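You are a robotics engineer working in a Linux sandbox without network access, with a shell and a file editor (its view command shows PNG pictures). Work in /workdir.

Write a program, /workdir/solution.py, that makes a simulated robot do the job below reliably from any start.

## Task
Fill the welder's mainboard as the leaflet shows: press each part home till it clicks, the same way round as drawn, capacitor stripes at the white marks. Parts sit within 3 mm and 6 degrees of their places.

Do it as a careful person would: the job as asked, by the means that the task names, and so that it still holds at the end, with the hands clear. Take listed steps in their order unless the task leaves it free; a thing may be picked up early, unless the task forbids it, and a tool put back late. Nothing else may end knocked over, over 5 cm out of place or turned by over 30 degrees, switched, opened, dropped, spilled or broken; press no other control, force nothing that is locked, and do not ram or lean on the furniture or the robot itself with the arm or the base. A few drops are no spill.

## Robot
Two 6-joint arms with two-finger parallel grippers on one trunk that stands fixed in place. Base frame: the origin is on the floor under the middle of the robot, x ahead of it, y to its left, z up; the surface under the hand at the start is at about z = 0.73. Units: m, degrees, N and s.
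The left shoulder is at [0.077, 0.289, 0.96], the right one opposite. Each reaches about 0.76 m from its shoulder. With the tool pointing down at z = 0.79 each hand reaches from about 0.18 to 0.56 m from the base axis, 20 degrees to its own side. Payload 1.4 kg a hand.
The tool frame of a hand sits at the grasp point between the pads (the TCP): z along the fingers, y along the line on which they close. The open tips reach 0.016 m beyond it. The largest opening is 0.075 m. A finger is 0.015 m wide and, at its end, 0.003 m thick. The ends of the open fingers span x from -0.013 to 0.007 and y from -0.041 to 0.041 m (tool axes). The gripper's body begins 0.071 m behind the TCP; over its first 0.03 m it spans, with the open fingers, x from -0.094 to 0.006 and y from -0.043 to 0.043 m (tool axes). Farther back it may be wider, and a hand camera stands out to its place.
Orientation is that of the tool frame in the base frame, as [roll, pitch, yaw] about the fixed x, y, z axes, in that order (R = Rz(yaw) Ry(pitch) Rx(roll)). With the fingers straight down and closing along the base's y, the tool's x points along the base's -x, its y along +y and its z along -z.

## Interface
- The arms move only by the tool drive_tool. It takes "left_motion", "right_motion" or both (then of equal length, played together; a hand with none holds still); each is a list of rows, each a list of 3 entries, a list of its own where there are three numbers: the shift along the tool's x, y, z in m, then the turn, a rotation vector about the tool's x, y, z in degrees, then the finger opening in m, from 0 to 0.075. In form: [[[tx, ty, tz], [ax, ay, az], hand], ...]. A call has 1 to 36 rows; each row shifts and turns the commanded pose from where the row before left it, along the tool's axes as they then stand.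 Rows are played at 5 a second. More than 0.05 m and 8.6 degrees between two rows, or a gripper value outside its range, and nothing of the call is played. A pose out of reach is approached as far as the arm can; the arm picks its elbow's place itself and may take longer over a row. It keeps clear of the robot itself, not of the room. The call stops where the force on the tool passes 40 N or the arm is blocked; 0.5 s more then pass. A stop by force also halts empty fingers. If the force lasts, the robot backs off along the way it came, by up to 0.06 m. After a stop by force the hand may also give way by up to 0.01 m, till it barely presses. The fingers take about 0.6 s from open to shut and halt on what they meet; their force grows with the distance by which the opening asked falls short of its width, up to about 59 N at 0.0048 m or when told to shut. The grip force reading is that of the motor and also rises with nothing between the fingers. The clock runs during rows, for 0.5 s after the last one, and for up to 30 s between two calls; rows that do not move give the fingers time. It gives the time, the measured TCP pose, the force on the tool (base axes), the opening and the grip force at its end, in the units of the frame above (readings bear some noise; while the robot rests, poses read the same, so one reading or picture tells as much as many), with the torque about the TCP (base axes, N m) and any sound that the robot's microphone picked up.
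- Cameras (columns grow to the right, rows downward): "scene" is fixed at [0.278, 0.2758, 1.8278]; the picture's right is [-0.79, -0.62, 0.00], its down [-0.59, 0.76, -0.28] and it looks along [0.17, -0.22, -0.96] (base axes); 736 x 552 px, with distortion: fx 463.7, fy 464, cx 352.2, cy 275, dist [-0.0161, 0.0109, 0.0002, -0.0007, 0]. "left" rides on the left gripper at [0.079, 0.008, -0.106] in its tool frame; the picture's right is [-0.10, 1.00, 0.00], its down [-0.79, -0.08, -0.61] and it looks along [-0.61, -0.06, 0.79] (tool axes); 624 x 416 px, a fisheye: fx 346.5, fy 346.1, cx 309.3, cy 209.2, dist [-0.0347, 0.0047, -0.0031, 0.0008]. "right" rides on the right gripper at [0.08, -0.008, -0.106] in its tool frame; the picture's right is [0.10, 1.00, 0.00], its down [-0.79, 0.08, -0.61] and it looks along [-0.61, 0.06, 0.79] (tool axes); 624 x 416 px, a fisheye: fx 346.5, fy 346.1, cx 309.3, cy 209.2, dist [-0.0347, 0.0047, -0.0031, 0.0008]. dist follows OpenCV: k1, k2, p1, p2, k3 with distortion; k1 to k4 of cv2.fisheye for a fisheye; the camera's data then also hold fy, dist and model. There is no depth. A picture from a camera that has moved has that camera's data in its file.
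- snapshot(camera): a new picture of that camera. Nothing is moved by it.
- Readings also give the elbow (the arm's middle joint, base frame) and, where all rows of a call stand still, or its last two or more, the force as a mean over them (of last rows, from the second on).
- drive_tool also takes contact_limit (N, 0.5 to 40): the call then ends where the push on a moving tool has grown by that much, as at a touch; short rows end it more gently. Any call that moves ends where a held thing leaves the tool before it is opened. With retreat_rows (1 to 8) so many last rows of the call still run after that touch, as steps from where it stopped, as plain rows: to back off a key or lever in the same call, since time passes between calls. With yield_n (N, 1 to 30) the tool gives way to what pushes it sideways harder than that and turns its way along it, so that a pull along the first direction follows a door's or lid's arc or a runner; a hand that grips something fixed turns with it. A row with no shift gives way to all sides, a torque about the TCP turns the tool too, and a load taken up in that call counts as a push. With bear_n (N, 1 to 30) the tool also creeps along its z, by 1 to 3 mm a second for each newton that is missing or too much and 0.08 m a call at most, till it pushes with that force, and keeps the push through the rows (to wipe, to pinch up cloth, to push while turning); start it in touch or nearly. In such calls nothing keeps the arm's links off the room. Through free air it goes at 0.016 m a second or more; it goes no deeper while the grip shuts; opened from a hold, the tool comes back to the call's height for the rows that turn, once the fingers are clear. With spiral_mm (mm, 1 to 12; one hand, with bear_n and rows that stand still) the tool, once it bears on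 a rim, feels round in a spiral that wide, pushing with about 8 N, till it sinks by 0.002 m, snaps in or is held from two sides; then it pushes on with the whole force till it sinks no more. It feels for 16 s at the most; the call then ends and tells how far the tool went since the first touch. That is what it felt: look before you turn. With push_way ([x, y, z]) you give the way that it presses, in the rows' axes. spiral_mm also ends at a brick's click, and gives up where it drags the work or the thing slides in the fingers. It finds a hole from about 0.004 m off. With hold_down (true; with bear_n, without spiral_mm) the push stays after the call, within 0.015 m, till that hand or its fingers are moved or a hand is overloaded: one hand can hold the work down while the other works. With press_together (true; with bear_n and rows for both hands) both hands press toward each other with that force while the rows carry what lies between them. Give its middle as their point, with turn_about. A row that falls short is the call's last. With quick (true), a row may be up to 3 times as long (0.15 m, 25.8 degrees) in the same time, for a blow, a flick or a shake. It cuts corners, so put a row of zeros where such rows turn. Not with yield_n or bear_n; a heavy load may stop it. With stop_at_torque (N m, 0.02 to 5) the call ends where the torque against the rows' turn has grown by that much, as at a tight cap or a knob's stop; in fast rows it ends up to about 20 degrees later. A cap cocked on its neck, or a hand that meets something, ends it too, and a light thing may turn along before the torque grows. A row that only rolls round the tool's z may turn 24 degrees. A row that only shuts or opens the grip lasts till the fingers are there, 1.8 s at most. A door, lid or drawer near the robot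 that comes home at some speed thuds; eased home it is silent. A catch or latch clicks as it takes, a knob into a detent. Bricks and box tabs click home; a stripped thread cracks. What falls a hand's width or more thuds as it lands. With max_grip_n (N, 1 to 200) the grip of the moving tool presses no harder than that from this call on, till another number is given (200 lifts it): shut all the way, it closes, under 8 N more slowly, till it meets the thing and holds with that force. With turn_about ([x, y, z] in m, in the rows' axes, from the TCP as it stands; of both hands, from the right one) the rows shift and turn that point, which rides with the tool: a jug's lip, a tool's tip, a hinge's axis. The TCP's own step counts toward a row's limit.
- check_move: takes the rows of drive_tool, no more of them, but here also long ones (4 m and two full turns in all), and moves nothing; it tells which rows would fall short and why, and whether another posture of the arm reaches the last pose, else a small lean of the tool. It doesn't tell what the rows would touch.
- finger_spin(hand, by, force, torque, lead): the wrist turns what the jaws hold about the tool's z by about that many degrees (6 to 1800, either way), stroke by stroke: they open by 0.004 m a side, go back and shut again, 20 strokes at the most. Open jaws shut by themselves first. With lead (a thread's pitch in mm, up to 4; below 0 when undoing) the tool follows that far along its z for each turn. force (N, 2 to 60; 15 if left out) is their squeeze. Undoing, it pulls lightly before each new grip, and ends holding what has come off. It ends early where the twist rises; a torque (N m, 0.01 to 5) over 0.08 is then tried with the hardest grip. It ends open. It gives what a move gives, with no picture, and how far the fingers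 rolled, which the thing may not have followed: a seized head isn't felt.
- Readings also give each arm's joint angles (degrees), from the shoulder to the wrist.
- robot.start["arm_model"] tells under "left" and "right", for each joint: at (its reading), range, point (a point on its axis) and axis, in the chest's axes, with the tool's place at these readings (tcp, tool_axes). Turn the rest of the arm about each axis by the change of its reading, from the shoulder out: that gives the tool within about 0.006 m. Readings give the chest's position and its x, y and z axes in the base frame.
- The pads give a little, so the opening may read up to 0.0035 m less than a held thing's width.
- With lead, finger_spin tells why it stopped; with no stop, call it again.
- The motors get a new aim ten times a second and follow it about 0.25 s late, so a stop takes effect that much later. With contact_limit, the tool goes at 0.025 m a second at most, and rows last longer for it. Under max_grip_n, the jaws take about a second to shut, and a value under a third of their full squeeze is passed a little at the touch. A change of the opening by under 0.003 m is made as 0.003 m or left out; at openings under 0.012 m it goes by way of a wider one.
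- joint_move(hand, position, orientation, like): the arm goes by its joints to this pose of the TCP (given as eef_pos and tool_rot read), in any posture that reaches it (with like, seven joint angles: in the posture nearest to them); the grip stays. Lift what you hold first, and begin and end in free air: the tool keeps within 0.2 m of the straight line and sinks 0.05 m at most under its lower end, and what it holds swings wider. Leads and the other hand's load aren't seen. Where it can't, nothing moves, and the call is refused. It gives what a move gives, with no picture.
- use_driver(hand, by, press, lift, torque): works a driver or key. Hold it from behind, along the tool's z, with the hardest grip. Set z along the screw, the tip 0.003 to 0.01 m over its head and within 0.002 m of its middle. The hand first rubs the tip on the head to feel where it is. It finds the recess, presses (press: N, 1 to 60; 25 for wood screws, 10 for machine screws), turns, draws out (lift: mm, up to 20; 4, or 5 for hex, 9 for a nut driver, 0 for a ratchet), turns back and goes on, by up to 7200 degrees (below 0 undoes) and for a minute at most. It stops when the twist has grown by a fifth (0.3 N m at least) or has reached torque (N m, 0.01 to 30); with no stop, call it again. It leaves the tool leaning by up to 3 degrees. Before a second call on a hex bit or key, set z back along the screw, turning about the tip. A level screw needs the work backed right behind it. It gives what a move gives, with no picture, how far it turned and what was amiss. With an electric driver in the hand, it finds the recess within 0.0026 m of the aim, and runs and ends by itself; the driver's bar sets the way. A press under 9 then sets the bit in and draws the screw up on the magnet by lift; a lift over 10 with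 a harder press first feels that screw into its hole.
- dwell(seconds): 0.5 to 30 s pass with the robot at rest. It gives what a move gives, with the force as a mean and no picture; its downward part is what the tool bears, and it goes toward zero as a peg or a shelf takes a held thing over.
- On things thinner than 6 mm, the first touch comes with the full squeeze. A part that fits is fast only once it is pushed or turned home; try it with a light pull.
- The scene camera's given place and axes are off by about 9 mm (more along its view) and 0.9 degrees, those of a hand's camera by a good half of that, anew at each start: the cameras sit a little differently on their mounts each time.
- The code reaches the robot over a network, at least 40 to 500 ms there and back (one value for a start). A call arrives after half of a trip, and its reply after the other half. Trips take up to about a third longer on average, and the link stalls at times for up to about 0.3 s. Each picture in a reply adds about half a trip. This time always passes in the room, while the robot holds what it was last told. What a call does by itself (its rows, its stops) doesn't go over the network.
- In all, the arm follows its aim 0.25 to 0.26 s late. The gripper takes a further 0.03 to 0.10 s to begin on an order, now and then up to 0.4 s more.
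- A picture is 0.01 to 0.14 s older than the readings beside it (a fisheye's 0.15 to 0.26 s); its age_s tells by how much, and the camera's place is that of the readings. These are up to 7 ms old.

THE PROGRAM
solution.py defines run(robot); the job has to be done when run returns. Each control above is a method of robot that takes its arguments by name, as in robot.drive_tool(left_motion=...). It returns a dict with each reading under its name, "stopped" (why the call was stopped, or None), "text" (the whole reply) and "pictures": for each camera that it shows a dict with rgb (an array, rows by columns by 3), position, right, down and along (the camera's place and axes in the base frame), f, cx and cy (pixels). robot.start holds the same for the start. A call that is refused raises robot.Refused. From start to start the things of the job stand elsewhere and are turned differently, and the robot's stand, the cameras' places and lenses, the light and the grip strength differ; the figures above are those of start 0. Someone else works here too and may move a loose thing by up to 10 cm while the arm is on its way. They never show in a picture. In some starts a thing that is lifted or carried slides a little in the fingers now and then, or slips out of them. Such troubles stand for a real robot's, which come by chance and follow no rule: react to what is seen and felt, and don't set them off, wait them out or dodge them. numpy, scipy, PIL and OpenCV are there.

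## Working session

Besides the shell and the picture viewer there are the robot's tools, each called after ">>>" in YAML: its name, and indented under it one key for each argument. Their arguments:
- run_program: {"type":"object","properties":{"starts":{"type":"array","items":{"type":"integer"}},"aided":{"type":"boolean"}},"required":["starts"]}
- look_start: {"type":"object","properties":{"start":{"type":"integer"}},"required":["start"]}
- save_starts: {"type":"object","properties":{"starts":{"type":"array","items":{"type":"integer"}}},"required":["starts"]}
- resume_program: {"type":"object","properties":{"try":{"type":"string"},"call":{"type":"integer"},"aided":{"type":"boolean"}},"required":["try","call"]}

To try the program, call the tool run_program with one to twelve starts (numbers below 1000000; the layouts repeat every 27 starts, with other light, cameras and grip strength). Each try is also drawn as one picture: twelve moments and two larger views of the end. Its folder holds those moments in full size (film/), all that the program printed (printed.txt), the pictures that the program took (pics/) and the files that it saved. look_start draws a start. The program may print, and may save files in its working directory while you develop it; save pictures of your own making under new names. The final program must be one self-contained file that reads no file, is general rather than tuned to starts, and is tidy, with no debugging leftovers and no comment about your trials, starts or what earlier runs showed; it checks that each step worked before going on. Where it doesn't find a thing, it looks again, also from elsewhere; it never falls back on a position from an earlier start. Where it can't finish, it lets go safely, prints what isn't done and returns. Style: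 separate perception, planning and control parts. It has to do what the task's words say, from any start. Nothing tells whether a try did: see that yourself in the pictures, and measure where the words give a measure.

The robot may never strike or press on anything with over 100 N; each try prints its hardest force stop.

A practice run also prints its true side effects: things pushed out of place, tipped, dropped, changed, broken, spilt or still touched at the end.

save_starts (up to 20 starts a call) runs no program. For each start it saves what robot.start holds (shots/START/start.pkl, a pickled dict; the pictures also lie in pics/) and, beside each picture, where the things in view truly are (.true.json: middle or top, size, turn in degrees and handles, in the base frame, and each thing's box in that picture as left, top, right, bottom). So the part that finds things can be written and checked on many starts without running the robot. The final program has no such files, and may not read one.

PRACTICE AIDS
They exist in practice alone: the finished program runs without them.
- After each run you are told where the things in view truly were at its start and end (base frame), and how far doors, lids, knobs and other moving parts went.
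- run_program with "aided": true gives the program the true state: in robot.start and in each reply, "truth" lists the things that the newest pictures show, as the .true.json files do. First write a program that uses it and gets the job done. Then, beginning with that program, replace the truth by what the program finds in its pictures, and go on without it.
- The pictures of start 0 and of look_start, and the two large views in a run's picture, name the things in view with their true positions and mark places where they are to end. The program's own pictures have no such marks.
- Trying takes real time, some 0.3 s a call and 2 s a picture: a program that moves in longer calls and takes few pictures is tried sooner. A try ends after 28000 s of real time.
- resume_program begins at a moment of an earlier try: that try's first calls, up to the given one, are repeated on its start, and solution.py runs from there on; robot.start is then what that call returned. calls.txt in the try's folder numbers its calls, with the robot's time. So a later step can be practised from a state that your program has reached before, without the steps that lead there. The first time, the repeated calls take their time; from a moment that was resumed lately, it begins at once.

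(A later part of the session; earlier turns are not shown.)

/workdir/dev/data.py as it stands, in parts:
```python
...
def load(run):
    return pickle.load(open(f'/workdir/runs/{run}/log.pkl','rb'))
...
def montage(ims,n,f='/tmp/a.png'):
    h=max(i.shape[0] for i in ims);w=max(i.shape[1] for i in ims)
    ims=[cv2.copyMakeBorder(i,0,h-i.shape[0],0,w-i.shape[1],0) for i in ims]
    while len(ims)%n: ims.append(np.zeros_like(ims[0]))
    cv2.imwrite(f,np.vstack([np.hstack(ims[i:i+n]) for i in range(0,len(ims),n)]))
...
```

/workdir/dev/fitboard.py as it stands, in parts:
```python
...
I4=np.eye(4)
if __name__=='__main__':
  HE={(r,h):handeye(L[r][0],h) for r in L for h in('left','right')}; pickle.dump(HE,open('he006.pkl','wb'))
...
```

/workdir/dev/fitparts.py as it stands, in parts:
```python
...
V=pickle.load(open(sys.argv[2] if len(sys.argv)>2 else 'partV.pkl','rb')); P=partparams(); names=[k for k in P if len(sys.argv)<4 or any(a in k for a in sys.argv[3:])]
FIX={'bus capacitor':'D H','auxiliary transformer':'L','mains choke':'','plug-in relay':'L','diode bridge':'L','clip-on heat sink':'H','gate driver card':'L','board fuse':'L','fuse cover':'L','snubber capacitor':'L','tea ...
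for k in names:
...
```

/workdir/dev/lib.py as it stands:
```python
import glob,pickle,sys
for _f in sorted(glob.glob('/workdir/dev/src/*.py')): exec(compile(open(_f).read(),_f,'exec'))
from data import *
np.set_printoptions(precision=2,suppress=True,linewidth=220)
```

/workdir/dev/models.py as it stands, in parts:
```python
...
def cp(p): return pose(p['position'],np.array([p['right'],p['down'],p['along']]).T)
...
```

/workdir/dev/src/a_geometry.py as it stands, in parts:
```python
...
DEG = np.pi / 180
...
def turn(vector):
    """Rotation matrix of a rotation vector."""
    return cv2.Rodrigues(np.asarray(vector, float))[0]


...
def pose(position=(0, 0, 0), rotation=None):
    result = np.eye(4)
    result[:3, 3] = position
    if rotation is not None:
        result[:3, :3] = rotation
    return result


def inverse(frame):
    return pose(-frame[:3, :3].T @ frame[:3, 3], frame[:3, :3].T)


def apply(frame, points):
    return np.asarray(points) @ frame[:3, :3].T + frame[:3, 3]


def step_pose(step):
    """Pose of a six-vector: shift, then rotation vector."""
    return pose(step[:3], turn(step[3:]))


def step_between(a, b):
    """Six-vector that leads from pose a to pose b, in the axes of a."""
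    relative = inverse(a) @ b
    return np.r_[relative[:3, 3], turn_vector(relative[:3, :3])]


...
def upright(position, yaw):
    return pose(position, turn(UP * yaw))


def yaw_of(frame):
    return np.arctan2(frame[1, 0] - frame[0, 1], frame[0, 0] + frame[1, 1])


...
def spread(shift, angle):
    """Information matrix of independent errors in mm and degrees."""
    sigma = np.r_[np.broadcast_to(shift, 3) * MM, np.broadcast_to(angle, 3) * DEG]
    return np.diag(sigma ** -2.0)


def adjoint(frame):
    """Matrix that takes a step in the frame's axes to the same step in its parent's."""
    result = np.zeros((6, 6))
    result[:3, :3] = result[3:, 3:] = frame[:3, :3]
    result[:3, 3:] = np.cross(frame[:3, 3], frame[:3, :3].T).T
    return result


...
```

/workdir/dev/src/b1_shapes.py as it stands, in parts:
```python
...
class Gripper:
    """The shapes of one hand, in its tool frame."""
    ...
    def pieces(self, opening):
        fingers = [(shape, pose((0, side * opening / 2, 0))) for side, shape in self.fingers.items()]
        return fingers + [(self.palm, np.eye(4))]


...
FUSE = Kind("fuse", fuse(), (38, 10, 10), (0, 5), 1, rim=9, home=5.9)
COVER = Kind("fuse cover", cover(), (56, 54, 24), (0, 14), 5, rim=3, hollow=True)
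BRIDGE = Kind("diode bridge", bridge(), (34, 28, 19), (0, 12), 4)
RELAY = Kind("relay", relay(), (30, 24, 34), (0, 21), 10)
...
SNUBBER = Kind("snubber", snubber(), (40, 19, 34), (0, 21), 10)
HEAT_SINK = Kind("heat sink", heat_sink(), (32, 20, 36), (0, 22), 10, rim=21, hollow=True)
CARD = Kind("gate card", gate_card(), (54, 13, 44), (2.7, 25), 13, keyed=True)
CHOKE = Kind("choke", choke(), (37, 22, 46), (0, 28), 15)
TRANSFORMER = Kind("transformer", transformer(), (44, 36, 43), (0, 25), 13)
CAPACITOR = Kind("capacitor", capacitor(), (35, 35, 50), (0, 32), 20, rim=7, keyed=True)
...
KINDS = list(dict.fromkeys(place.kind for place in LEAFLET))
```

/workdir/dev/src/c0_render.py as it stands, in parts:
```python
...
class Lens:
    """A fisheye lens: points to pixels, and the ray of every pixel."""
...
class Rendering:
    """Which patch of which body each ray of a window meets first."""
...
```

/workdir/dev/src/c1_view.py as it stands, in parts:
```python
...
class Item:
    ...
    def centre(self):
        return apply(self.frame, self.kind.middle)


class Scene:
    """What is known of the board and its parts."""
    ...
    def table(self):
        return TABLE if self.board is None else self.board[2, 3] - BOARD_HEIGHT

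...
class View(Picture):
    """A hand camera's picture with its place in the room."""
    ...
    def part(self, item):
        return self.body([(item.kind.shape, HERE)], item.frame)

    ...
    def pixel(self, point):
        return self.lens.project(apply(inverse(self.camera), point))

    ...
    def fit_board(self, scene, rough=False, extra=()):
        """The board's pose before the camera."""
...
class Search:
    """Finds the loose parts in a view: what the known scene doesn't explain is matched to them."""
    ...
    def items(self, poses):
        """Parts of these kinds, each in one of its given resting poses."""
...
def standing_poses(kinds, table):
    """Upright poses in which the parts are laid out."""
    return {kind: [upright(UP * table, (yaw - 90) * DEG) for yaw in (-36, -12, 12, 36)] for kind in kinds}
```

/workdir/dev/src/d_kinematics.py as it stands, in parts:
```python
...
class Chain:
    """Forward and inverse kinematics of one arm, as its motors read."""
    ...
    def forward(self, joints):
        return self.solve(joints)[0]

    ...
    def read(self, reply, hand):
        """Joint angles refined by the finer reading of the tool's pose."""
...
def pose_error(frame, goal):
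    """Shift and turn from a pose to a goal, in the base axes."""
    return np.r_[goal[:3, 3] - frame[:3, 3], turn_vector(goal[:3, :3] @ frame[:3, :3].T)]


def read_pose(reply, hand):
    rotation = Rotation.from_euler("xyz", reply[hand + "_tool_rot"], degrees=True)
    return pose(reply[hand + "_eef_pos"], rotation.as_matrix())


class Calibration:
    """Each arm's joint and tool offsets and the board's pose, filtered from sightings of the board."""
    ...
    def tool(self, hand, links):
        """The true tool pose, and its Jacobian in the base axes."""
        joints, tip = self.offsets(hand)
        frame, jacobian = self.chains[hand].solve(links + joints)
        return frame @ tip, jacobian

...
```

```bash
cd /workdir/dev; ls ../runs/009_start0 ../runs/009_start0/pics | head -50; cat ../runs/009_start0/calls.txt | head -20
cat > logs.py <<'E'
from lib import *
import os
def rgb_of(run,n,hand):
    return np.ascontiguousarray(cv2.imread(f'/workdir/runs/{run}/pics/{n:03d}_{hand}.png')[:,:,::-1])
def views(run):
    st,L=load(run); out=[]
    for t,n,k in L:
        if t=='view' and n>0: out.append(dict(k,n=n,run=run))
    return st,L,out
def mkview(st,v,tool=None,mount=None,_c={}):
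    h=v['hand']; key=(v['run'],h)
    if key not in _c: _c[key]=(Lens(st['pictures'][h]),Gripper(h))
    lens,g=_c[key]
    return View(lens,rgb_of(v['run'],v['n'],h),v['tool'] if tool is None else tool,v['mount'] if mount is None else mount,g.pieces(v['opening']))
def up(a): return np.clip(a,0,255).astype(np.uint8)[::-1,::-1,::-1]
E
python3 -c "
from logs import *
st,L,V=views('009_start0')
montage([cv2.resize(up(mkview(st,v).image),None,fx=.75,fy=.75,interpolation=cv2.INTER_AREA) for v in V],3)
print([v['n'] for v in V])"
```

```text
../runs/009_start0:
calls.txt
film
film.png
log.pkl
pics
printed.txt
solution.py

../runs/009_start0/pics:
000_left.json
000_left.png
000_right.json
000_right.png
000_scene.json
000_scene.png
007_left.json
007_left.png
010_left.json
010_left.png
012_left.json
012_left.png
015_left.json
015_left.png
017_left.json
017_left.png
020_left.json
020_left.png
022_right.json
022_right.png
025_right.json
025_right.png
027_right.json
027_right.png
030_right.json
030_right.png
032_right.json
032_right.png
035_right.json
035_right.png
1 4.9 s joint_move
2 6.1 s dwell
3 7.0 s joint_move
4 8.2 s dwell
5 10.9 s drive_tool
6 11.0 s snapshot
7 14.7 s drive_tool
8 14.8 s snapshot
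9 17.7 s drive_tool
10 17.8 s snapshot
11 20.4 s drive_tool
12 20.5 s snapshot
13 23.3 s drive_tool
14 23.4 s snapshot
15 25.7 s drive_tool
16 25.8 s snapshot
17 28.6 s drive_tool
18 28.7 s snapshot
19 32.4 s drive_tool
20 32.4 s snapshot[ WARN:0@0.361] global loadsave.cpp:275 findDecoder imread_('/workdir/runs/009_start0/pics/006_left.png'): can't open/read file: check file path/integrity
Traceback (most recent call last):
  File "<string>", line 4, in <module>
    montage([cv2.resize(up(mkview(st,v).image),None,fx=.75,fy=.75,interpolation=cv2.INTER_AREA) for v in V],3)
                           ~~~~~~^^^^^^
  File "/workdir/dev/logs.py", line 14, in mkview
    return View(lens,rgb_of(v['run'],v['n'],h),v['tool'] if tool is None else tool,v['mount'] if mount is None else mount,g.pieces(v['opening']))
                     ~~~~~~^^^^^^^^^^^^^^^^^^^
  File "/workdir/dev/logs.py", line 4, in rgb_of
    return np.ascontiguousarray(cv2.imread(f'/workdir/runs/{run}/pics/{n:03d}_{hand}.png')[:,:,::-1])
                                ~~~~~~~~~~~~~~~~~~~~~~~~~~~~~~~~~~~~~~~~~~~~~~~~~~~~~~~~~~^^^^^^^^^^
TypeError: 'NoneType' object is not subscriptable
```

View /tmp/a.png

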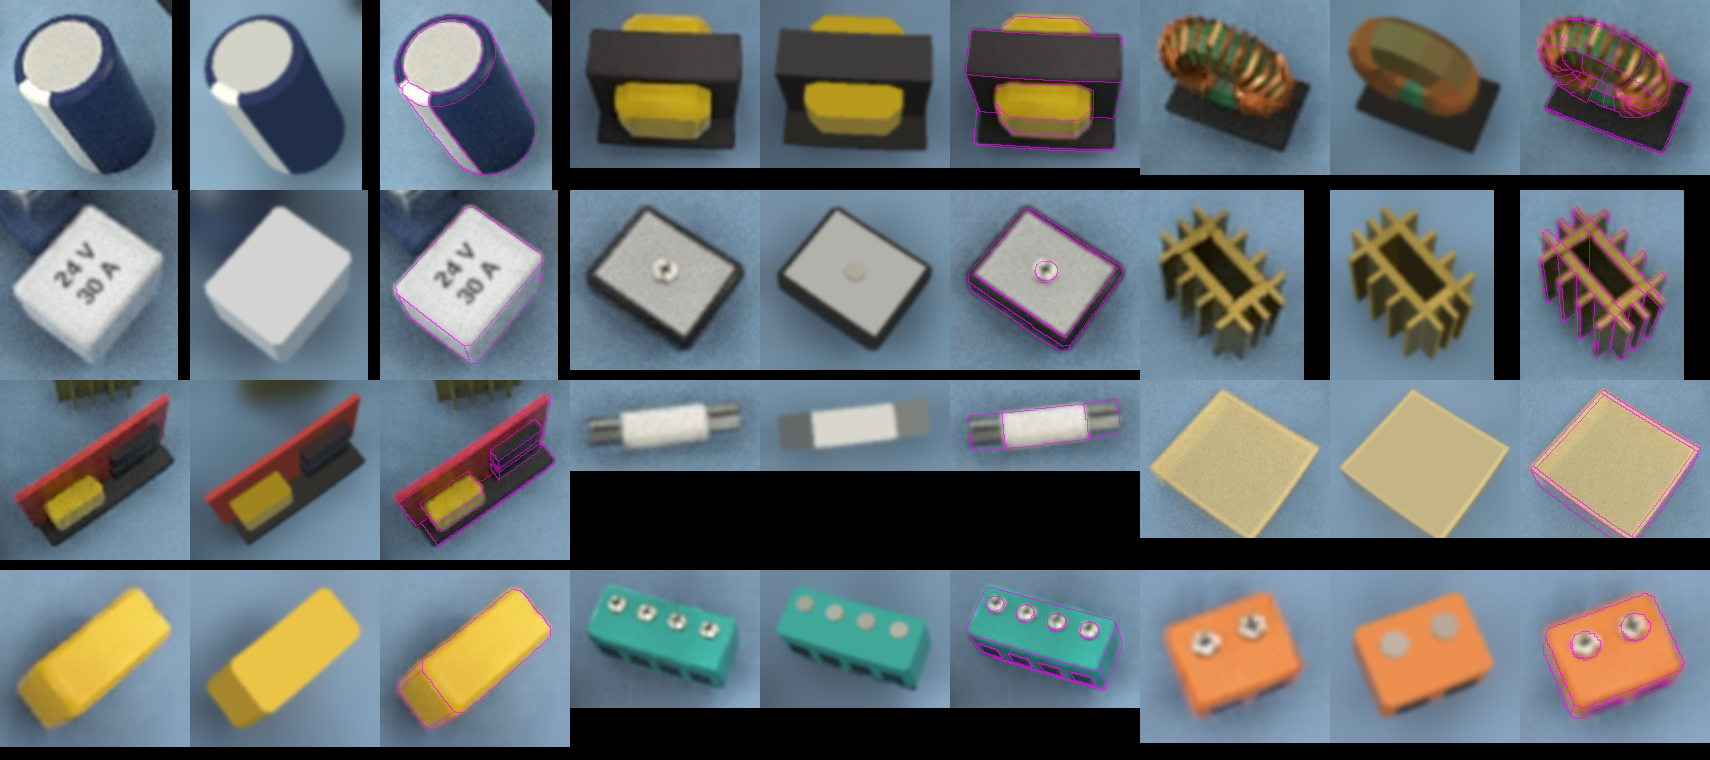

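```bash
cd /workdir/dev; cat > logs.py <<'E'
from lib import *
import os
def views(run):
    st,L=load(run); out=[]
    P=[p for p in sorted(glob.glob(f'/workdir/runs/{run}/pics/*.png'),key=lambda p:int(os.path.basename(p).split('_')[0])) if not os.path.basename(p).startswith('000')]
    calls={n:k for t,n,k in L if t=='call'}; shots=[n for n in calls if calls[n]['name']=='snapshot']
    P=P[len(P)-len(shots):]; files=dict(zip(shots,P))
    for t,n,k in L:
        if t=='view' and n in files: out.append(dict(k,n=n,run=run,file=files[n]))
    return st,L,out
def mkview(st,v,tool=None,mount=None,_c={}):
    h=v['hand']; key=(v['run'],h)
    if key not in _c: _c[key]=(Lens(st['pictures'][h]),Gripper(h))
    lens,g=_c[key]
    return View(lens,np.ascontiguousarray(cv2.imread(v['file'])[:,:,::-1]),v['tool'] if tool is None else tool,v['mount'] if mount is None else mount,g.pieces(v['opening']))
def up(a): return np.clip(a,0,255).astype(np.uint8)[::-1,::-1,::-1]
E
python3 -c "
from logs import *
st,L,V=views('009_start0')
montage([cv2.resize(up(mkview(st,v).image),None,fx=.75,fy=.75,interpolation=cv2.INTER_AREA) for v in V],3)
print([v['n'] for v in V])
print([ (k['name'],list(k['reply']['pictures'] or [])) for t,n,k in L if t=='call'][:8])"
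```

```text
[6, 8, 10, 12, 14, 16, 18, 20, 22, 24, 26, 28]
[('joint_move', []), ('dwell', []), ('joint_move', []), ('dwell', []), ('drive_tool', []), ('snapshot', ['left']), ('drive_tool', []), ('snapshot', ['left'])]
```

View /tmp/a.png

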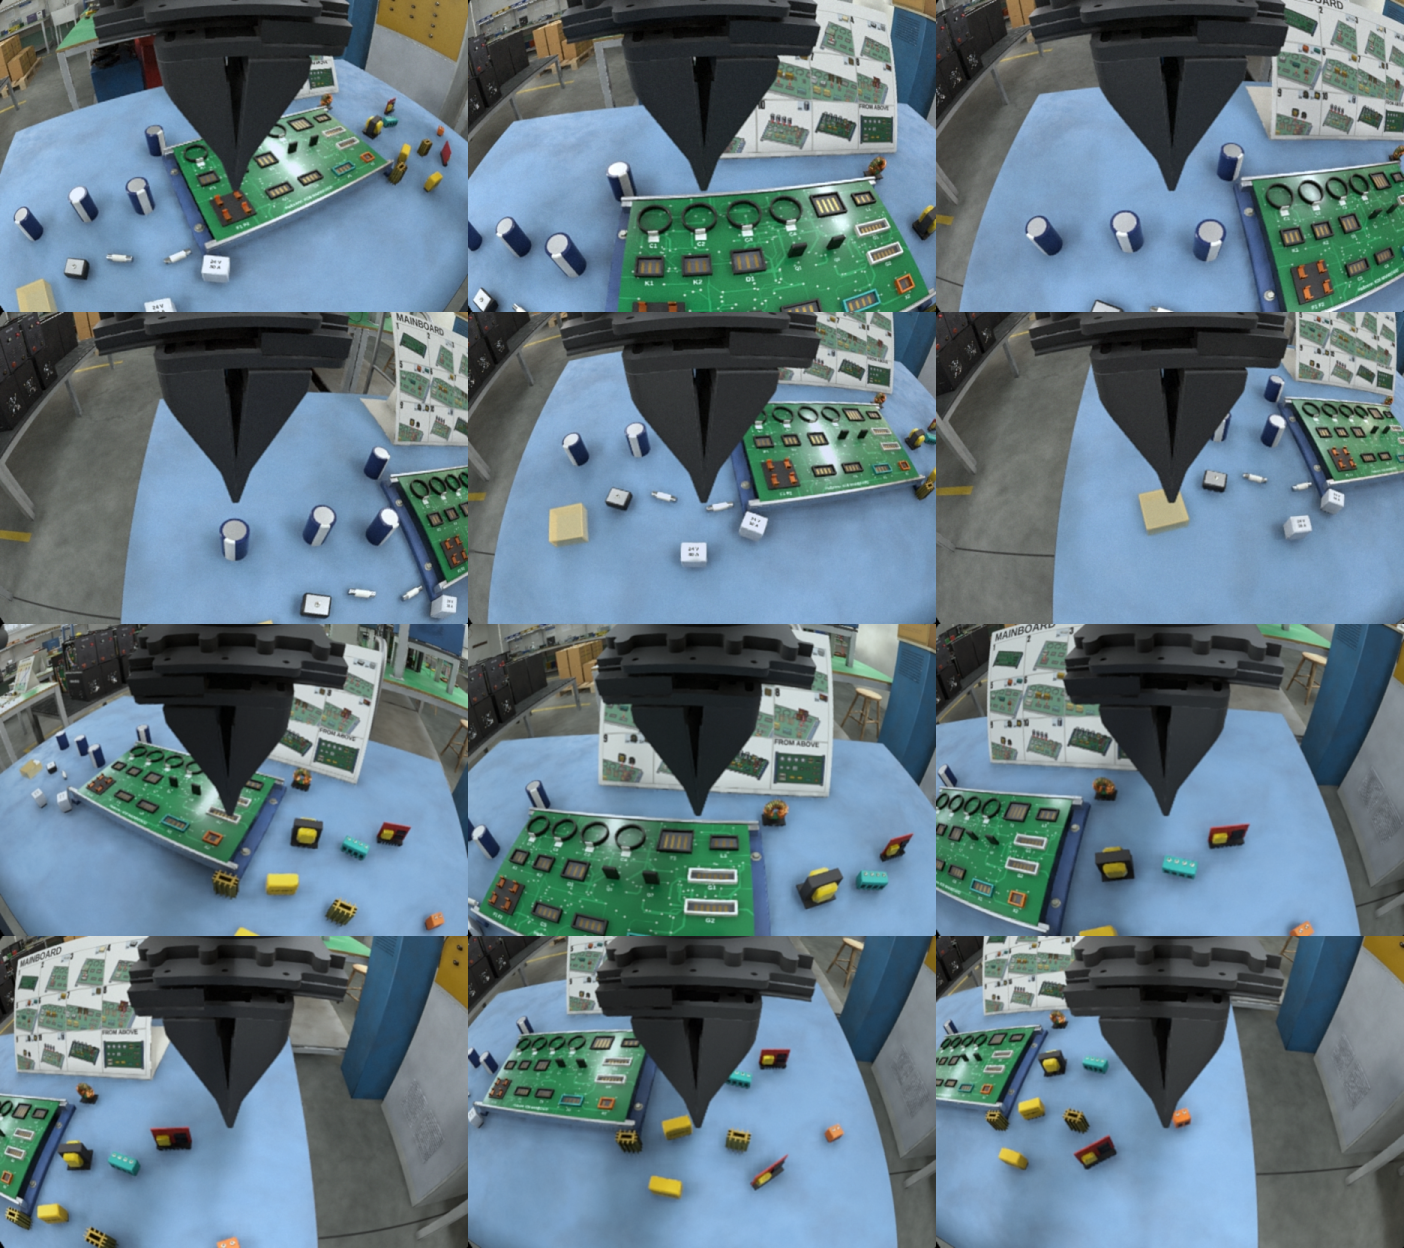

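```bash
cd /workdir/dev; export OMP_NUM_THREADS=1; cat > sv1.py <<'E'
from logs import *
out={}
for s in range(6):
    st,L,V=views(f'009_start{s}'); cal=[k for t,n,k in L if t=='cal'][0]
    c=Calibration({h:Chain(st,h) for h in('left','right')}); c.state=cal['state']; sc=Scene(); sc.board=cal['board']
    for v in V:
        m=[w for w in V if w['hand']==v['hand']][-1]['mount']
        w=mkview(st,v,c.tool(v['hand'],v['links'])[0],m)
        f=w.fit_board(sc,rough=True); sc2=Scene(); sc2.board=w.camera@f.frame; f=w.fit_board(sc2)
        v.update(seen=f.frame,info=f.information,like=f.likeness,mount=m)
    print(s,[round(float(v['like']),2) for v in V])
    out[s]=({k:x for k,x in st.items() if k!='pictures'},{h:{k:x for k,x in st['pictures'][h].items() if k!='rgb'} for h in('left','right')},V,cal)
pickle.dump(out,open('sv.pkl','wb'))
E
python3 sv1.py; python3 -c "
from logs import *
st=load('009_start0')[0]; print(st['arm_model']['left'])"
```

```text
0 [0.82, 0.82, 0.81, 0.89, 0.84, 0.89, 0.8, 0.86, 0.84, 0.87, 0.79, 0.87]
1 [0.81, 0.79, 0.81, 0.86, 0.8, 0.83, 0.74, 0.85, 0.84, 0.88, 0.75, 0.83]
2 [0.83, 0.78, 0.81, 0.88, 0.84, 0.87, 0.72, 0.85, 0.85, 0.9, 0.77, 0.85]
3 [0.81, 0.82, 0.8, 0.91, 0.83, 0.87, 0.77, 0.84, 0.84, 0.88, 0.79, 0.83]
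4 [0.83, 0.83, 0.81, 0.87, 0.83, 0.86, 0.74, 0.85, 0.84, 0.89, 0.76, 0.84]
5 [0.8, 0.8, 0.81, 0.86, 0.81, 0.85, 0.78, 0.87, 0.85, 0.9, 0.79, 0.82]
{'at': [33.92, 20.61, 0.0, 83.51, 75.3, 90.16, 33.24], 'range': [[-148.0, 173.0], [-88.0, 118.0], [0.0, 0.0], [2.0, 175.0], [-88.0, 88.0], [2.0, 178.0], [-118.0, 118.0]], 'point': [[0.06, 0.3, -0.0409], [0.0766, 0.2888, 0.0], [0.0766, 0.2888, 0.0], [0.1537, 0.2369, 0.2471], [0.363, 0.0962, 0.2455], [0.3964, 0.0737, 0.1719], [0.364, 0.0957, 0.1362]], 'axis': [[0.0, 0.0, -1.0], [0.5581, 0.8298, 0.0], [0.0, 0.0, 0.0], [0.5581, 0.8298, 0.0], [0.5581, 0.8298, 0.0], [0.8297, -0.5581, 0.01], [-0.0098, 0.0033, 0.9999]], 'slides': [False, False, False, False, False, False, False], 'tcp': [0.3213, 0.0958, 0.0048], 'tool_axes': [[-0.9999, 0.0119, -0.0099], [0.0119, 0.9999, -0.0031], [0.0098, -0.0033, -0.9999]]}
```

```bash
cd /workdir/dev; export OMP_NUM_THREADS=1; cat > sv2.py <<'E'
from logs import *
from models import cp
from scipy.optimize import least_squares
D=pickle.load(open('sv.pkl','rb')); H=('left','right')
def gtorque(ch,q):
    frame,axes,pts=np.eye(4),[],[]
    for a,p,x in zip(ch.axes,ch.points,q-ch.zero):
        axes.append(frame[:3,:3]@a); pts.append(apply(frame,p)); R=turn(a*x); frame=frame@pose(p-R@p,R)
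    T=frame@ch.tool
    M=[(1,1.6,(pts[1]+pts[2])/2),(2,1.2,(pts[2]+pts[3])/2),(3,.4,pts[4]),(4,.4,pts[5]),(5,.7,apply(T,(-.02,0,-.1)))]
    return np.array([sum(m*np.cross(c-pts[j],(0,0,-9.81))@axes[j] for k,m,c in M if k>=j) for j in range(6)])
for s in D:
    st,pic,V,cal=D[s]; ch={h:Chain(st,h) for h in H}
    for v in V:
        v['ch']=ch[v['hand']]; v['tau']=gtorque(v['ch'],v['links']); v['m0']=inverse(read_pose(st,v['hand']))@cp(pic[v['hand']])
        v['W']=np.linalg.cholesky(np.linalg.inv(4*np.linalg.inv(v['info'])+adjoint(inverse(v['mount']@np.eye(4))@v['seen']*0+inverse(inverse(v['mount'])@v['seen']))@np.linalg.inv(spread(.5,.1))@adjoint(inverse(inverse(v['mount'])@v['seen'])).T)).T
print(np.array([v['tau'] for v in D[0][2]]))
def res(x,G,s,show=False):
    st,pic,V,cal=D[s]; B=upright(cal['board'][:3,3]*[1,1,0]+[x[24],x[25],.762+x[26]],yaw_of(cal['board'])+x[27]); r=[]
    for v in V:
        o=12*H.index(v['hand']); T=v['ch'].forward(v['links']+x[o:o+6]+G[:6]*v['tau']); C=T@v['m0']@step_pose(x[o+6:o+12])
        seen=v['seen'].copy(); seen[:3,3]*=1+G[6]
        e=step_between(C@seen,B); r.append(v['W']@e)
        if show: print(v['hand'][0],(e*np.repeat([1e3,57.3],3)),(pose_error(C,B@inverse(seen))*np.repeat([1e3,57.3],3)))
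    sg=np.r_[np.array([1.5,.7,.7,2,2,2])*DEG,.0028,.0028,.0055,[.4*DEG]*3]
    return np.r_[np.concatenate(r),x[:24]/np.r_[sg,sg],x[26]/.003]
def fit(act,show=False):
    def f(z):
        G=np.zeros(7); G[act]=z[:len(act)]
        return np.concatenate([res(z[len(act)+28*i:len(act)+28*i+28],G,s) for i,s in enumerate(D)])
    from scipy.linalg import block_diag
    n=len(res(np.zeros(28),np.zeros(7),0)); sp=np.c_[np.ones((6*n,len(act))),block_diag(*[np.ones((n,28))]*6)]
    z=np.zeros(len(act)+168)
    from scipy.optimize._numdiff import approx_derivative
    for it in range(3):
        J=approx_derivative(f,z,method='2-point',abs_step=1e-6,sparsity=sp).toarray(); z=z-np.linalg.lstsq(J,f(z),rcond=None)[0]
    G=np.zeros(7); G[act]=z[:len(act)]; print(act,'chi2',(f(z)**2).sum(),G*1e3,np.sqrt(np.diag(np.linalg.inv(J.T@J)))[:len(act)]*1e3)
    if show:
        for i in range(6):
            x=z[len(act)+28*i:len(act)+28*i+28]; print(np.degrees(x[:6]),x[6:9]*1e3,np.degrees(x[9:12]),np.degrees(x[12:18]),x[18:21]*1e3,np.degrees(x[21:24]),x[26]*1e3)
        for i in (0,1): res(z[len(act)+28*i:len(act)+28*i+28],G,i,True)
fit([],True); fit([6]); fit([1,2,3,4]); fit([1,2,3,4,6],True)
E
python3 sv2.py
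```

```text
[[ 0.    6.65  5.55  0.38 -0.   -0.  ]
 [ 0.   12.29  5.59  0.42 -0.01  0.  ]
 [ 0.   11.57  5.38  0.23 -0.01  0.  ]
 [ 0.   12.39  5.24  0.24 -0.04  0.  ]
 [ 0.    6.94  5.19  0.02 -0.    0.  ]
 [ 0.    8.05  5.19  0.01 -0.1   0.  ]
 [ 0.    6.65  5.55  0.37  0.   -0.  ]
 [ 0.   12.23  5.57  0.4   0.   -0.  ]
 [ 0.   11.52  5.28  0.14 -0.01  0.  ]
 [ 0.   12.28  5.19  0.15 -0.04  0.  ]
 [ 0.    7.03  5.1  -0.07  0.    0.  ]
 [ 0.    8.02  5.1  -0.08 -0.1   0.  ]]
[] chi2 956.5830601851902 [0. 0. 0. 0. 0. 0. 0.] []
[-1.13  0.43  1.65 -0.68 -1.11  1.78] [ 1.17  6.24 -0.52] [-0.04 -0.09 -0.21] [ 0.08 -0.06  0.96 -2.43 -1.67  1.96] [ -3.42   4.57 -14.85] [-0.08 -0.35  0.03] -3.7819672584878146
[ 1.26  0.57  0.22 -2.53  2.05 -1.52] [-1.81 -0.19  2.18] [-0.87  0.08  0.24] [-1.44  0.01 -0.45  0.98 -0.81  2.29] [-0.51  0.86 -5.4 ] [-0.39 -0.19 -0.  ] 1.3826856647522625
[ 0.35  0.84 -0.68  4.68  1.88  0.31] [-1.92  1.28 -5.74] [-0.89 -0.69 -0.44] [-0.15  0.04  1.47  0.76 -0.73 -2.79] [-0.15 -4.61 -4.29] [-1.06 -0.23 -0.31] 1.2474649899853598
[-1.35  0.57 -0.49 -0.11 -1.13  0.74] [ 1.83  3.22 -1.35] [-0.59  0.53  0.27] [ 0.06  0.19  0.15 -2.98 -2.26  0.5 ] [-1.86  4.96 -0.76] [-0.25 -0.43 -0.21] 2.529996511680937
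[-0.77  0.72  0.09  1.3   1.02 -0.72] [ -2.3    1.64 -13.72] [-0.75  0.07  0.23] [ 1.04  0.14  0.33 -2.32  0.49 -0.75] [ 1.92  0.95 -1.15] [ 0.15  0.04 -0.12] -1.3639040157665505
[-1.85  0.08  0.43  1.68  0.55 -0.28] [0.49 0.41 3.37] [-0.9   0.15  0.11] [ 1.16  0.38 -0.12 -3.06 -3.44  1.93] [-0.26  3.14 -1.11] [ 0.29 -0.53 -0.3 ] 2.6488202492198574
l [-0.04 -3.8  -0.52 -0.2   0.28 -0.04] [-2.66 -1.2   1.46  0.28  0.2  -0.04]
l [ 0.34  0.55  0.21  0.06 -0.01 -0.31] [ 0.78  0.38  0.08 -0.01 -0.06 -0.31]
l [-0.99  2.05 -0.17 -0.05 -0.02  0.16] [ 1.43  0.78 -0.16 -0.02  0.05  0.16]
l [ 1.87  1.21 -2.1  -0.11 -0.    0.38] [-1.32 -2.68 -1.89 -0.01  0.1   0.38]
l [ 0.48 -1.57  0.78  0.11 -0.02 -0.26] [-0.97  0.81  0.17 -0.02 -0.11 -0.26]
l [-1.97  4.95  1.12  0.29 -0.02  0.48] [-0.33 -0.17 -0.43 -0.02 -0.3   0.48]
r [-0.1  -3.11 -0.18  0.08 -0.22 -0.02] [-3.67  1.27  0.44 -0.22 -0.09 -0.02]
r [-0.59  0.55 -0.39  0.03  0.03  0.36] [ 1.26 -0.36 -0.51  0.03 -0.03  0.36]
r [ 1.44 -1.19  0.53 -0.54 -0.06 -0.02] [ 1.45 -1.    2.12 -0.07  0.53 -0.02]
r [ 2.22 -0.25  1.63 -0.64 -0.07  0.15] [ 4.36 -2.15  3.77 -0.07  0.64  0.15]
r [ 0.69 -0.39  1.02  0.31 -0.15 -0.01] [-2.14  0.19  0.32 -0.15 -0.31 -0.01]
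r [ 3.22  4.03  1.4   0.01 -0.14 -0.47] [-0.02 -0.05  2.52 -0.14 -0.02 -0.47]
l [-1.1  -0.52 -0.81  0.15  0.44  0.1 ] [-1.64 -1.4   0.2   0.44 -0.16  0.1 ]
l [ 0.35 -0.08  0.11 -0.05  0.17 -0.06] [ 0.18 -0.87  0.49  0.17  0.05 -0.06]
l [-0.48  0.51  0.31 -0.09 -0.14  0.09] [ 0.48  0.93 -0.16 -0.14  0.09  0.09]
l [ 2.7   0.56 -0.26  0.08 -0.21  0.05] [-0.24 -1.8  -2.13 -0.22 -0.08  0.05]
l [ 0.79  0.64  1.05  0.34 -0.21 -0.14] [-0.45  0.96 -1.49 -0.22 -0.34 -0.14]
l [ 0.8   2.51 -0.52  0.22 -0.43  0.03] [ 1.19  1.16 -4.93 -0.43 -0.21  0.03]
r [ 0.72 -0.37 -0.25  0.16 -0.38 -0.25] [-2.29  2.37  0.83 -0.38 -0.15 -0.25]
r [-0.16 -0.24 -0.88 -0.09  0.02  0.2 ] [ 0.6  -0.4  -0.72  0.02  0.09  0.2 ]
r [ 0.99 -0.49  0.44 -0.2  -0.13  0.07] [ 0.88 -0.53  1.6  -0.12  0.2   0.07]
r [ 0.91 -2.62  2.52 -0.86  0.03  0.56] [ 6.42 -2.4   4.07  0.05  0.86  0.56]
r [ 0.17  1.36  0.8   0.48  0.12 -0.2 ] [-2.2   0.19 -2.03  0.11 -0.48 -0.2 ]
r [ 3.72  0.03  2.07  0.05 -0.24 -0.19] [-1.88 -1.56  3.84 -0.24 -0.05 -0.19]
[6] chi2 909.3034376886154 [ 0.    0.    0.    0.    0.    0.   -4.67] [0.68]
[1, 2, 3, 4] chi2 751.8248838288305 [ 0.    0.58  2.7  14.82 50.94  0.    0.  ] [0.09 0.73 1.66 9.62]
[1, 2, 3, 4, 6] chi2 692.7532421343356 [ 0.    0.71  0.54 17.04 47.87  0.   -5.77] [0.09 0.79 1.69 9.63 0.75]
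[-0.97 -0.46  1.36 -0.41 -0.72  1.94] [0.56 4.82 4.74] [ 0.08 -0.36 -0.4 ] [ 0.22 -0.96  0.56 -2.01 -1.25  2.13] [-2.74  2.76 -9.15] [ 0.08 -0.03  0.24] -3.4274241954887343
[ 1.31 -0.38 -0.16 -2.06  2.3  -1.39] [-1.98 -2.95  7.9 ] [-0.73 -0.15  0.06] [-1.17 -0.84 -0.81  1.29 -0.42  2.51] [ 0.55 -0.82  0.51] [-0.26  0.11  0.19] 1.0754014199414683
[ 0.52 -0.08 -0.98  4.88  2.16  0.49] [-2.66 -0.33 -0.45] [-0.75 -0.96 -0.62] [-0.01 -0.85  1.15  1.01 -0.36 -2.62] [ 0.35 -6.35  0.53] [-0.92  0.05 -0.1 ] 1.5383561137206718
[-1.22 -0.32 -0.84  0.25 -0.76  0.9 ] [1.22 1.03 4.36] [-0.46  0.26  0.09] [ 0.23 -0.69 -0.3  -2.46 -1.86  0.67] [-1.21  2.66  5.26] [-0.12 -0.15 -0.02] 2.2726015464144496
[-0.59 -0.2  -0.28  1.65  1.34 -0.55] [-2.91 -0.49 -8.04] [-0.61 -0.2   0.03] [ 1.19 -0.79 -0.12 -1.8   0.86 -0.57] [ 2.57 -1.63  4.62] [0.26 0.34 0.1 ] -1.30536700905344
[-1.74 -0.83  0.1   1.98  0.87 -0.12] [-0.12 -1.33  8.56] [-0.78 -0.11 -0.08] [ 1.34 -0.52 -0.51 -2.63 -2.93  2.09] [0.46 1.4  4.45] [ 0.45 -0.18 -0.06] 3.0650798210567998
l [-0.13 -2.51 -0.36 -0.16  0.22 -0.04] [-1.59 -0.8   1.18  0.22  0.16 -0.04]
l [ 0.19  0.5   0.37  0.2  -0.05 -0.3 ] [ 0.11  0.64 -0.13 -0.05 -0.2  -0.3 ]
l [-0.88  1.93 -0.06  0.05 -0.03  0.17] [ 0.84  0.71 -0.28 -0.03 -0.05  0.17]
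l [ 1.77  1.57 -2.54  0.13  0.07  0.4 ] [-2.22 -3.01 -2.19  0.08 -0.13  0.4 ]
l [ 0.93 -2.54  0.22 -0.22 -0.04 -0.25] [-0.25  0.43  1.02 -0.05  0.22 -0.25]
l [-1.52  4.35  0.71  0.14 -0.    0.48] [-0.13 -0.71  0.05 -0.   -0.14  0.48]
r [-0.02 -1.53  0.15  0.2  -0.15 -0.02] [-2.64  0.85 -0.07 -0.14 -0.2  -0.02]
r [-0.48  0.58 -0.24  0.19  0.09  0.36] [ 0.56 -0.74 -0.9   0.09 -0.19  0.36]
r [ 1.25 -1.32  0.6  -0.48 -0.05 -0.02] [ 0.97 -0.87  1.97 -0.06  0.48 -0.02]
r [ 2.19  0.19  1.14 -0.43 -0.14  0.13] [ 3.52 -1.7   3.38 -0.15  0.42  0.13]
r [ 0.21 -1.5   0.32 -0.06 -0.13 -0.01] [-1.29  0.62  1.28 -0.13  0.05 -0.01]
r [ 2.57  3.44  1.03 -0.15 -0.15 -0.47] [ 0.29  0.62  3.03 -0.15  0.15 -0.47]
l [-1.3   0.96 -0.56  0.3   0.45  0.11] [-0.9  -1.29 -0.2   0.44 -0.3   0.11]
l [ 0.19 -0.2   0.27  0.08  0.12 -0.05] [-0.48 -0.52  0.26  0.12 -0.08 -0.05]
l [-0.35  0.42  0.52 -0.02 -0.19  0.09] [ 0.07  1.01 -0.31 -0.19  0.03  0.09]
l [ 2.68  0.91 -0.46  0.28 -0.17  0.06] [-0.94 -2.   -2.46 -0.18 -0.27  0.06]
l [ 1.3  -0.2   0.39 -0.01 -0.25 -0.13] [ 0.42  0.57 -0.64 -0.25  0.02 -0.13]
l [ 1.4   1.9  -0.92  0.01 -0.45  0.03] [ 1.59  0.61 -4.39 -0.45  0.    0.03]
r [ 0.84  1.21 -0.2   0.23 -0.33 -0.25] [-1.08  2.    0.31 -0.33 -0.22 -0.25]
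r [-0.06 -0.26 -0.74  0.05  0.07  0.19] [-0.05 -0.66 -1.01  0.07 -0.05  0.19]
r [ 0.88 -0.61  0.65 -0.11 -0.1   0.07] [ 0.31 -0.52  1.47 -0.1   0.11  0.07]
r [ 0.93 -2.32  2.13 -0.63 -0.03  0.55] [ 5.43 -2.02  3.76 -0.02  0.63  0.55]
r [-0.33  0.39  0.19  0.14  0.15 -0.21] [-1.41  0.57 -1.2   0.14 -0.14 -0.21]
r [ 3.1  -0.61  1.72 -0.11 -0.24 -0.19] [-1.71 -0.9   4.28 -0.24  0.11 -0.19]
```

```bash
cd /workdir/dev; export OMP_NUM_THREADS=1; cat > sv3.py <<'E'
from logs import *
import json,time
D=pickle.load(open('sv.pkl','rb'))
NM={'bus capacitor':CAPACITOR,'auxiliary transformer':TRANSFORMER,'mains choke':CHOKE,'plug-in relay':RELAY,'diode bridge':BRIDGE,'clip-on heat sink':HEAT_SINK,'gate driver card':CARD,'board fuse':FUSE,'fuse cover':COVER,'snubber capacitor':SNUBBER}
def truth(s):
    out={}
    for c in('scene','left','right'):
        t=json.load(open(glob.glob(f'/workdir/shots/{s}/pics/*{c}.true.json')[0]))
        for o in (t if isinstance(t,list) else t['things']):
            if o['name'] in NM: out[tuple(o['middle'])]=(NM[o['name']],np.array(o['middle']),o.get('turn',o.get('turned')))
    return list(out.values())
def overlay(w,items,sc):
    o=up(w.image).copy()
    v=Rendering(w.lens,[w.part(i) for i in items],w.whole,w.up,1); P=v.owners[v.patch][::-1,::-1]
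    e=np.zeros(P.shape,bool); e[1:]|=P[1:]!=P[:-1]; e[:,1:]|=P[:,1:]!=P[:,:-1]; o[e]=(255,0,255)
    for i in items:
        p=w.lens.size-w.pixel(i.centre()); cv2.putText(o,f'{i.kind.name[:5]} {i.merit:.0f} {getattr(i,"likeness",0):.2f}',(int(p[0]-35),int(p[1]-20)),0,.4,(0,0,255),1,cv2.LINE_AA)
    return o
if __name__=='__main__':
  s=int(sys.argv[1]); st=load(f'009_start{s}')[0]; _,_,V,cal=D[s]; T=truth(s); ims=[]
  sc=Scene(); sc.board=cal['board'].copy(); sc.board[2,3]=.762
  for k,v in enumerate(V):
    if k%6<2: continue
    w=mkview(st,v,sc.board@inverse(v['seen'])@v['mount']); t=time.time()
    S=Search(w,sc,[]); it=S.items(standing_poses(KINDS,sc.table())); print(k,round(time.time()-t,1),'s')
    for i in it:
        m=min(T,key=lambda x:np.linalg.norm(x[1]-i.centre()))
        print('  ',i.kind.name.ljust(18),round(float(i.merit)),round(float(i.likeness),2),m[0].name.ljust(14),(i.centre()-m[1])*1e3,round(yaw_of(i.frame)/DEG-m[2]))
    ims.append(overlay(w,it,sc))
  montage(ims,3)
E
python3 -c "
import json,glob
print(open(glob.glob('/workdir/shots/0/pics/*left.true.json')[0]).read()[:500])"; python3 sv3.py 0
```

```text
{"time_s": 0.0, "things": [{"name": "bus capacitor", "centre": [0.546, 0.264, 0.755], "size": [0.035, 0.035, 0.05], "yaw": -77.0, "tilt": 0, "foot_top_z": [0.73, 0.78]}, {"name": "bus capacitor", "centre": [0.67, 0.212, 0.755], "size": [0.035, 0.035, 0.05], "yaw": -53.0, "tilt": 0, "foot_top_z": [0.73, 0.78], "box": [386, 284, 416, 324]}, {"name": "bus capacitor", "centre": [0.564, 0.36, 0.755], "size": [0.035, 0.035, 0.05], "yaw": -100.0, "tilt": 0, "foot_top_z": [0.73, 0.78], "box": [492, 225,Traceback (most recent call last):
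  File "/workdir/dev/sv3.py", line 20, in <module>
    s=int(sys.argv[1]); st=load(f'009_start{s}')[0]; _,_,V,cal=D[s]; T=truth(s); ims=[]
                                                                       ~~~~~^^^
  File "/workdir/dev/sv3.py", line 10, in truth
    if o['name'] in NM: out[tuple(o['middle'])]=(NM[o['name']],np.array(o['middle']),o.get('turn',o.get('turned')))
                                                                        ~^^^^^^^^^^
KeyError: 'middle'
```

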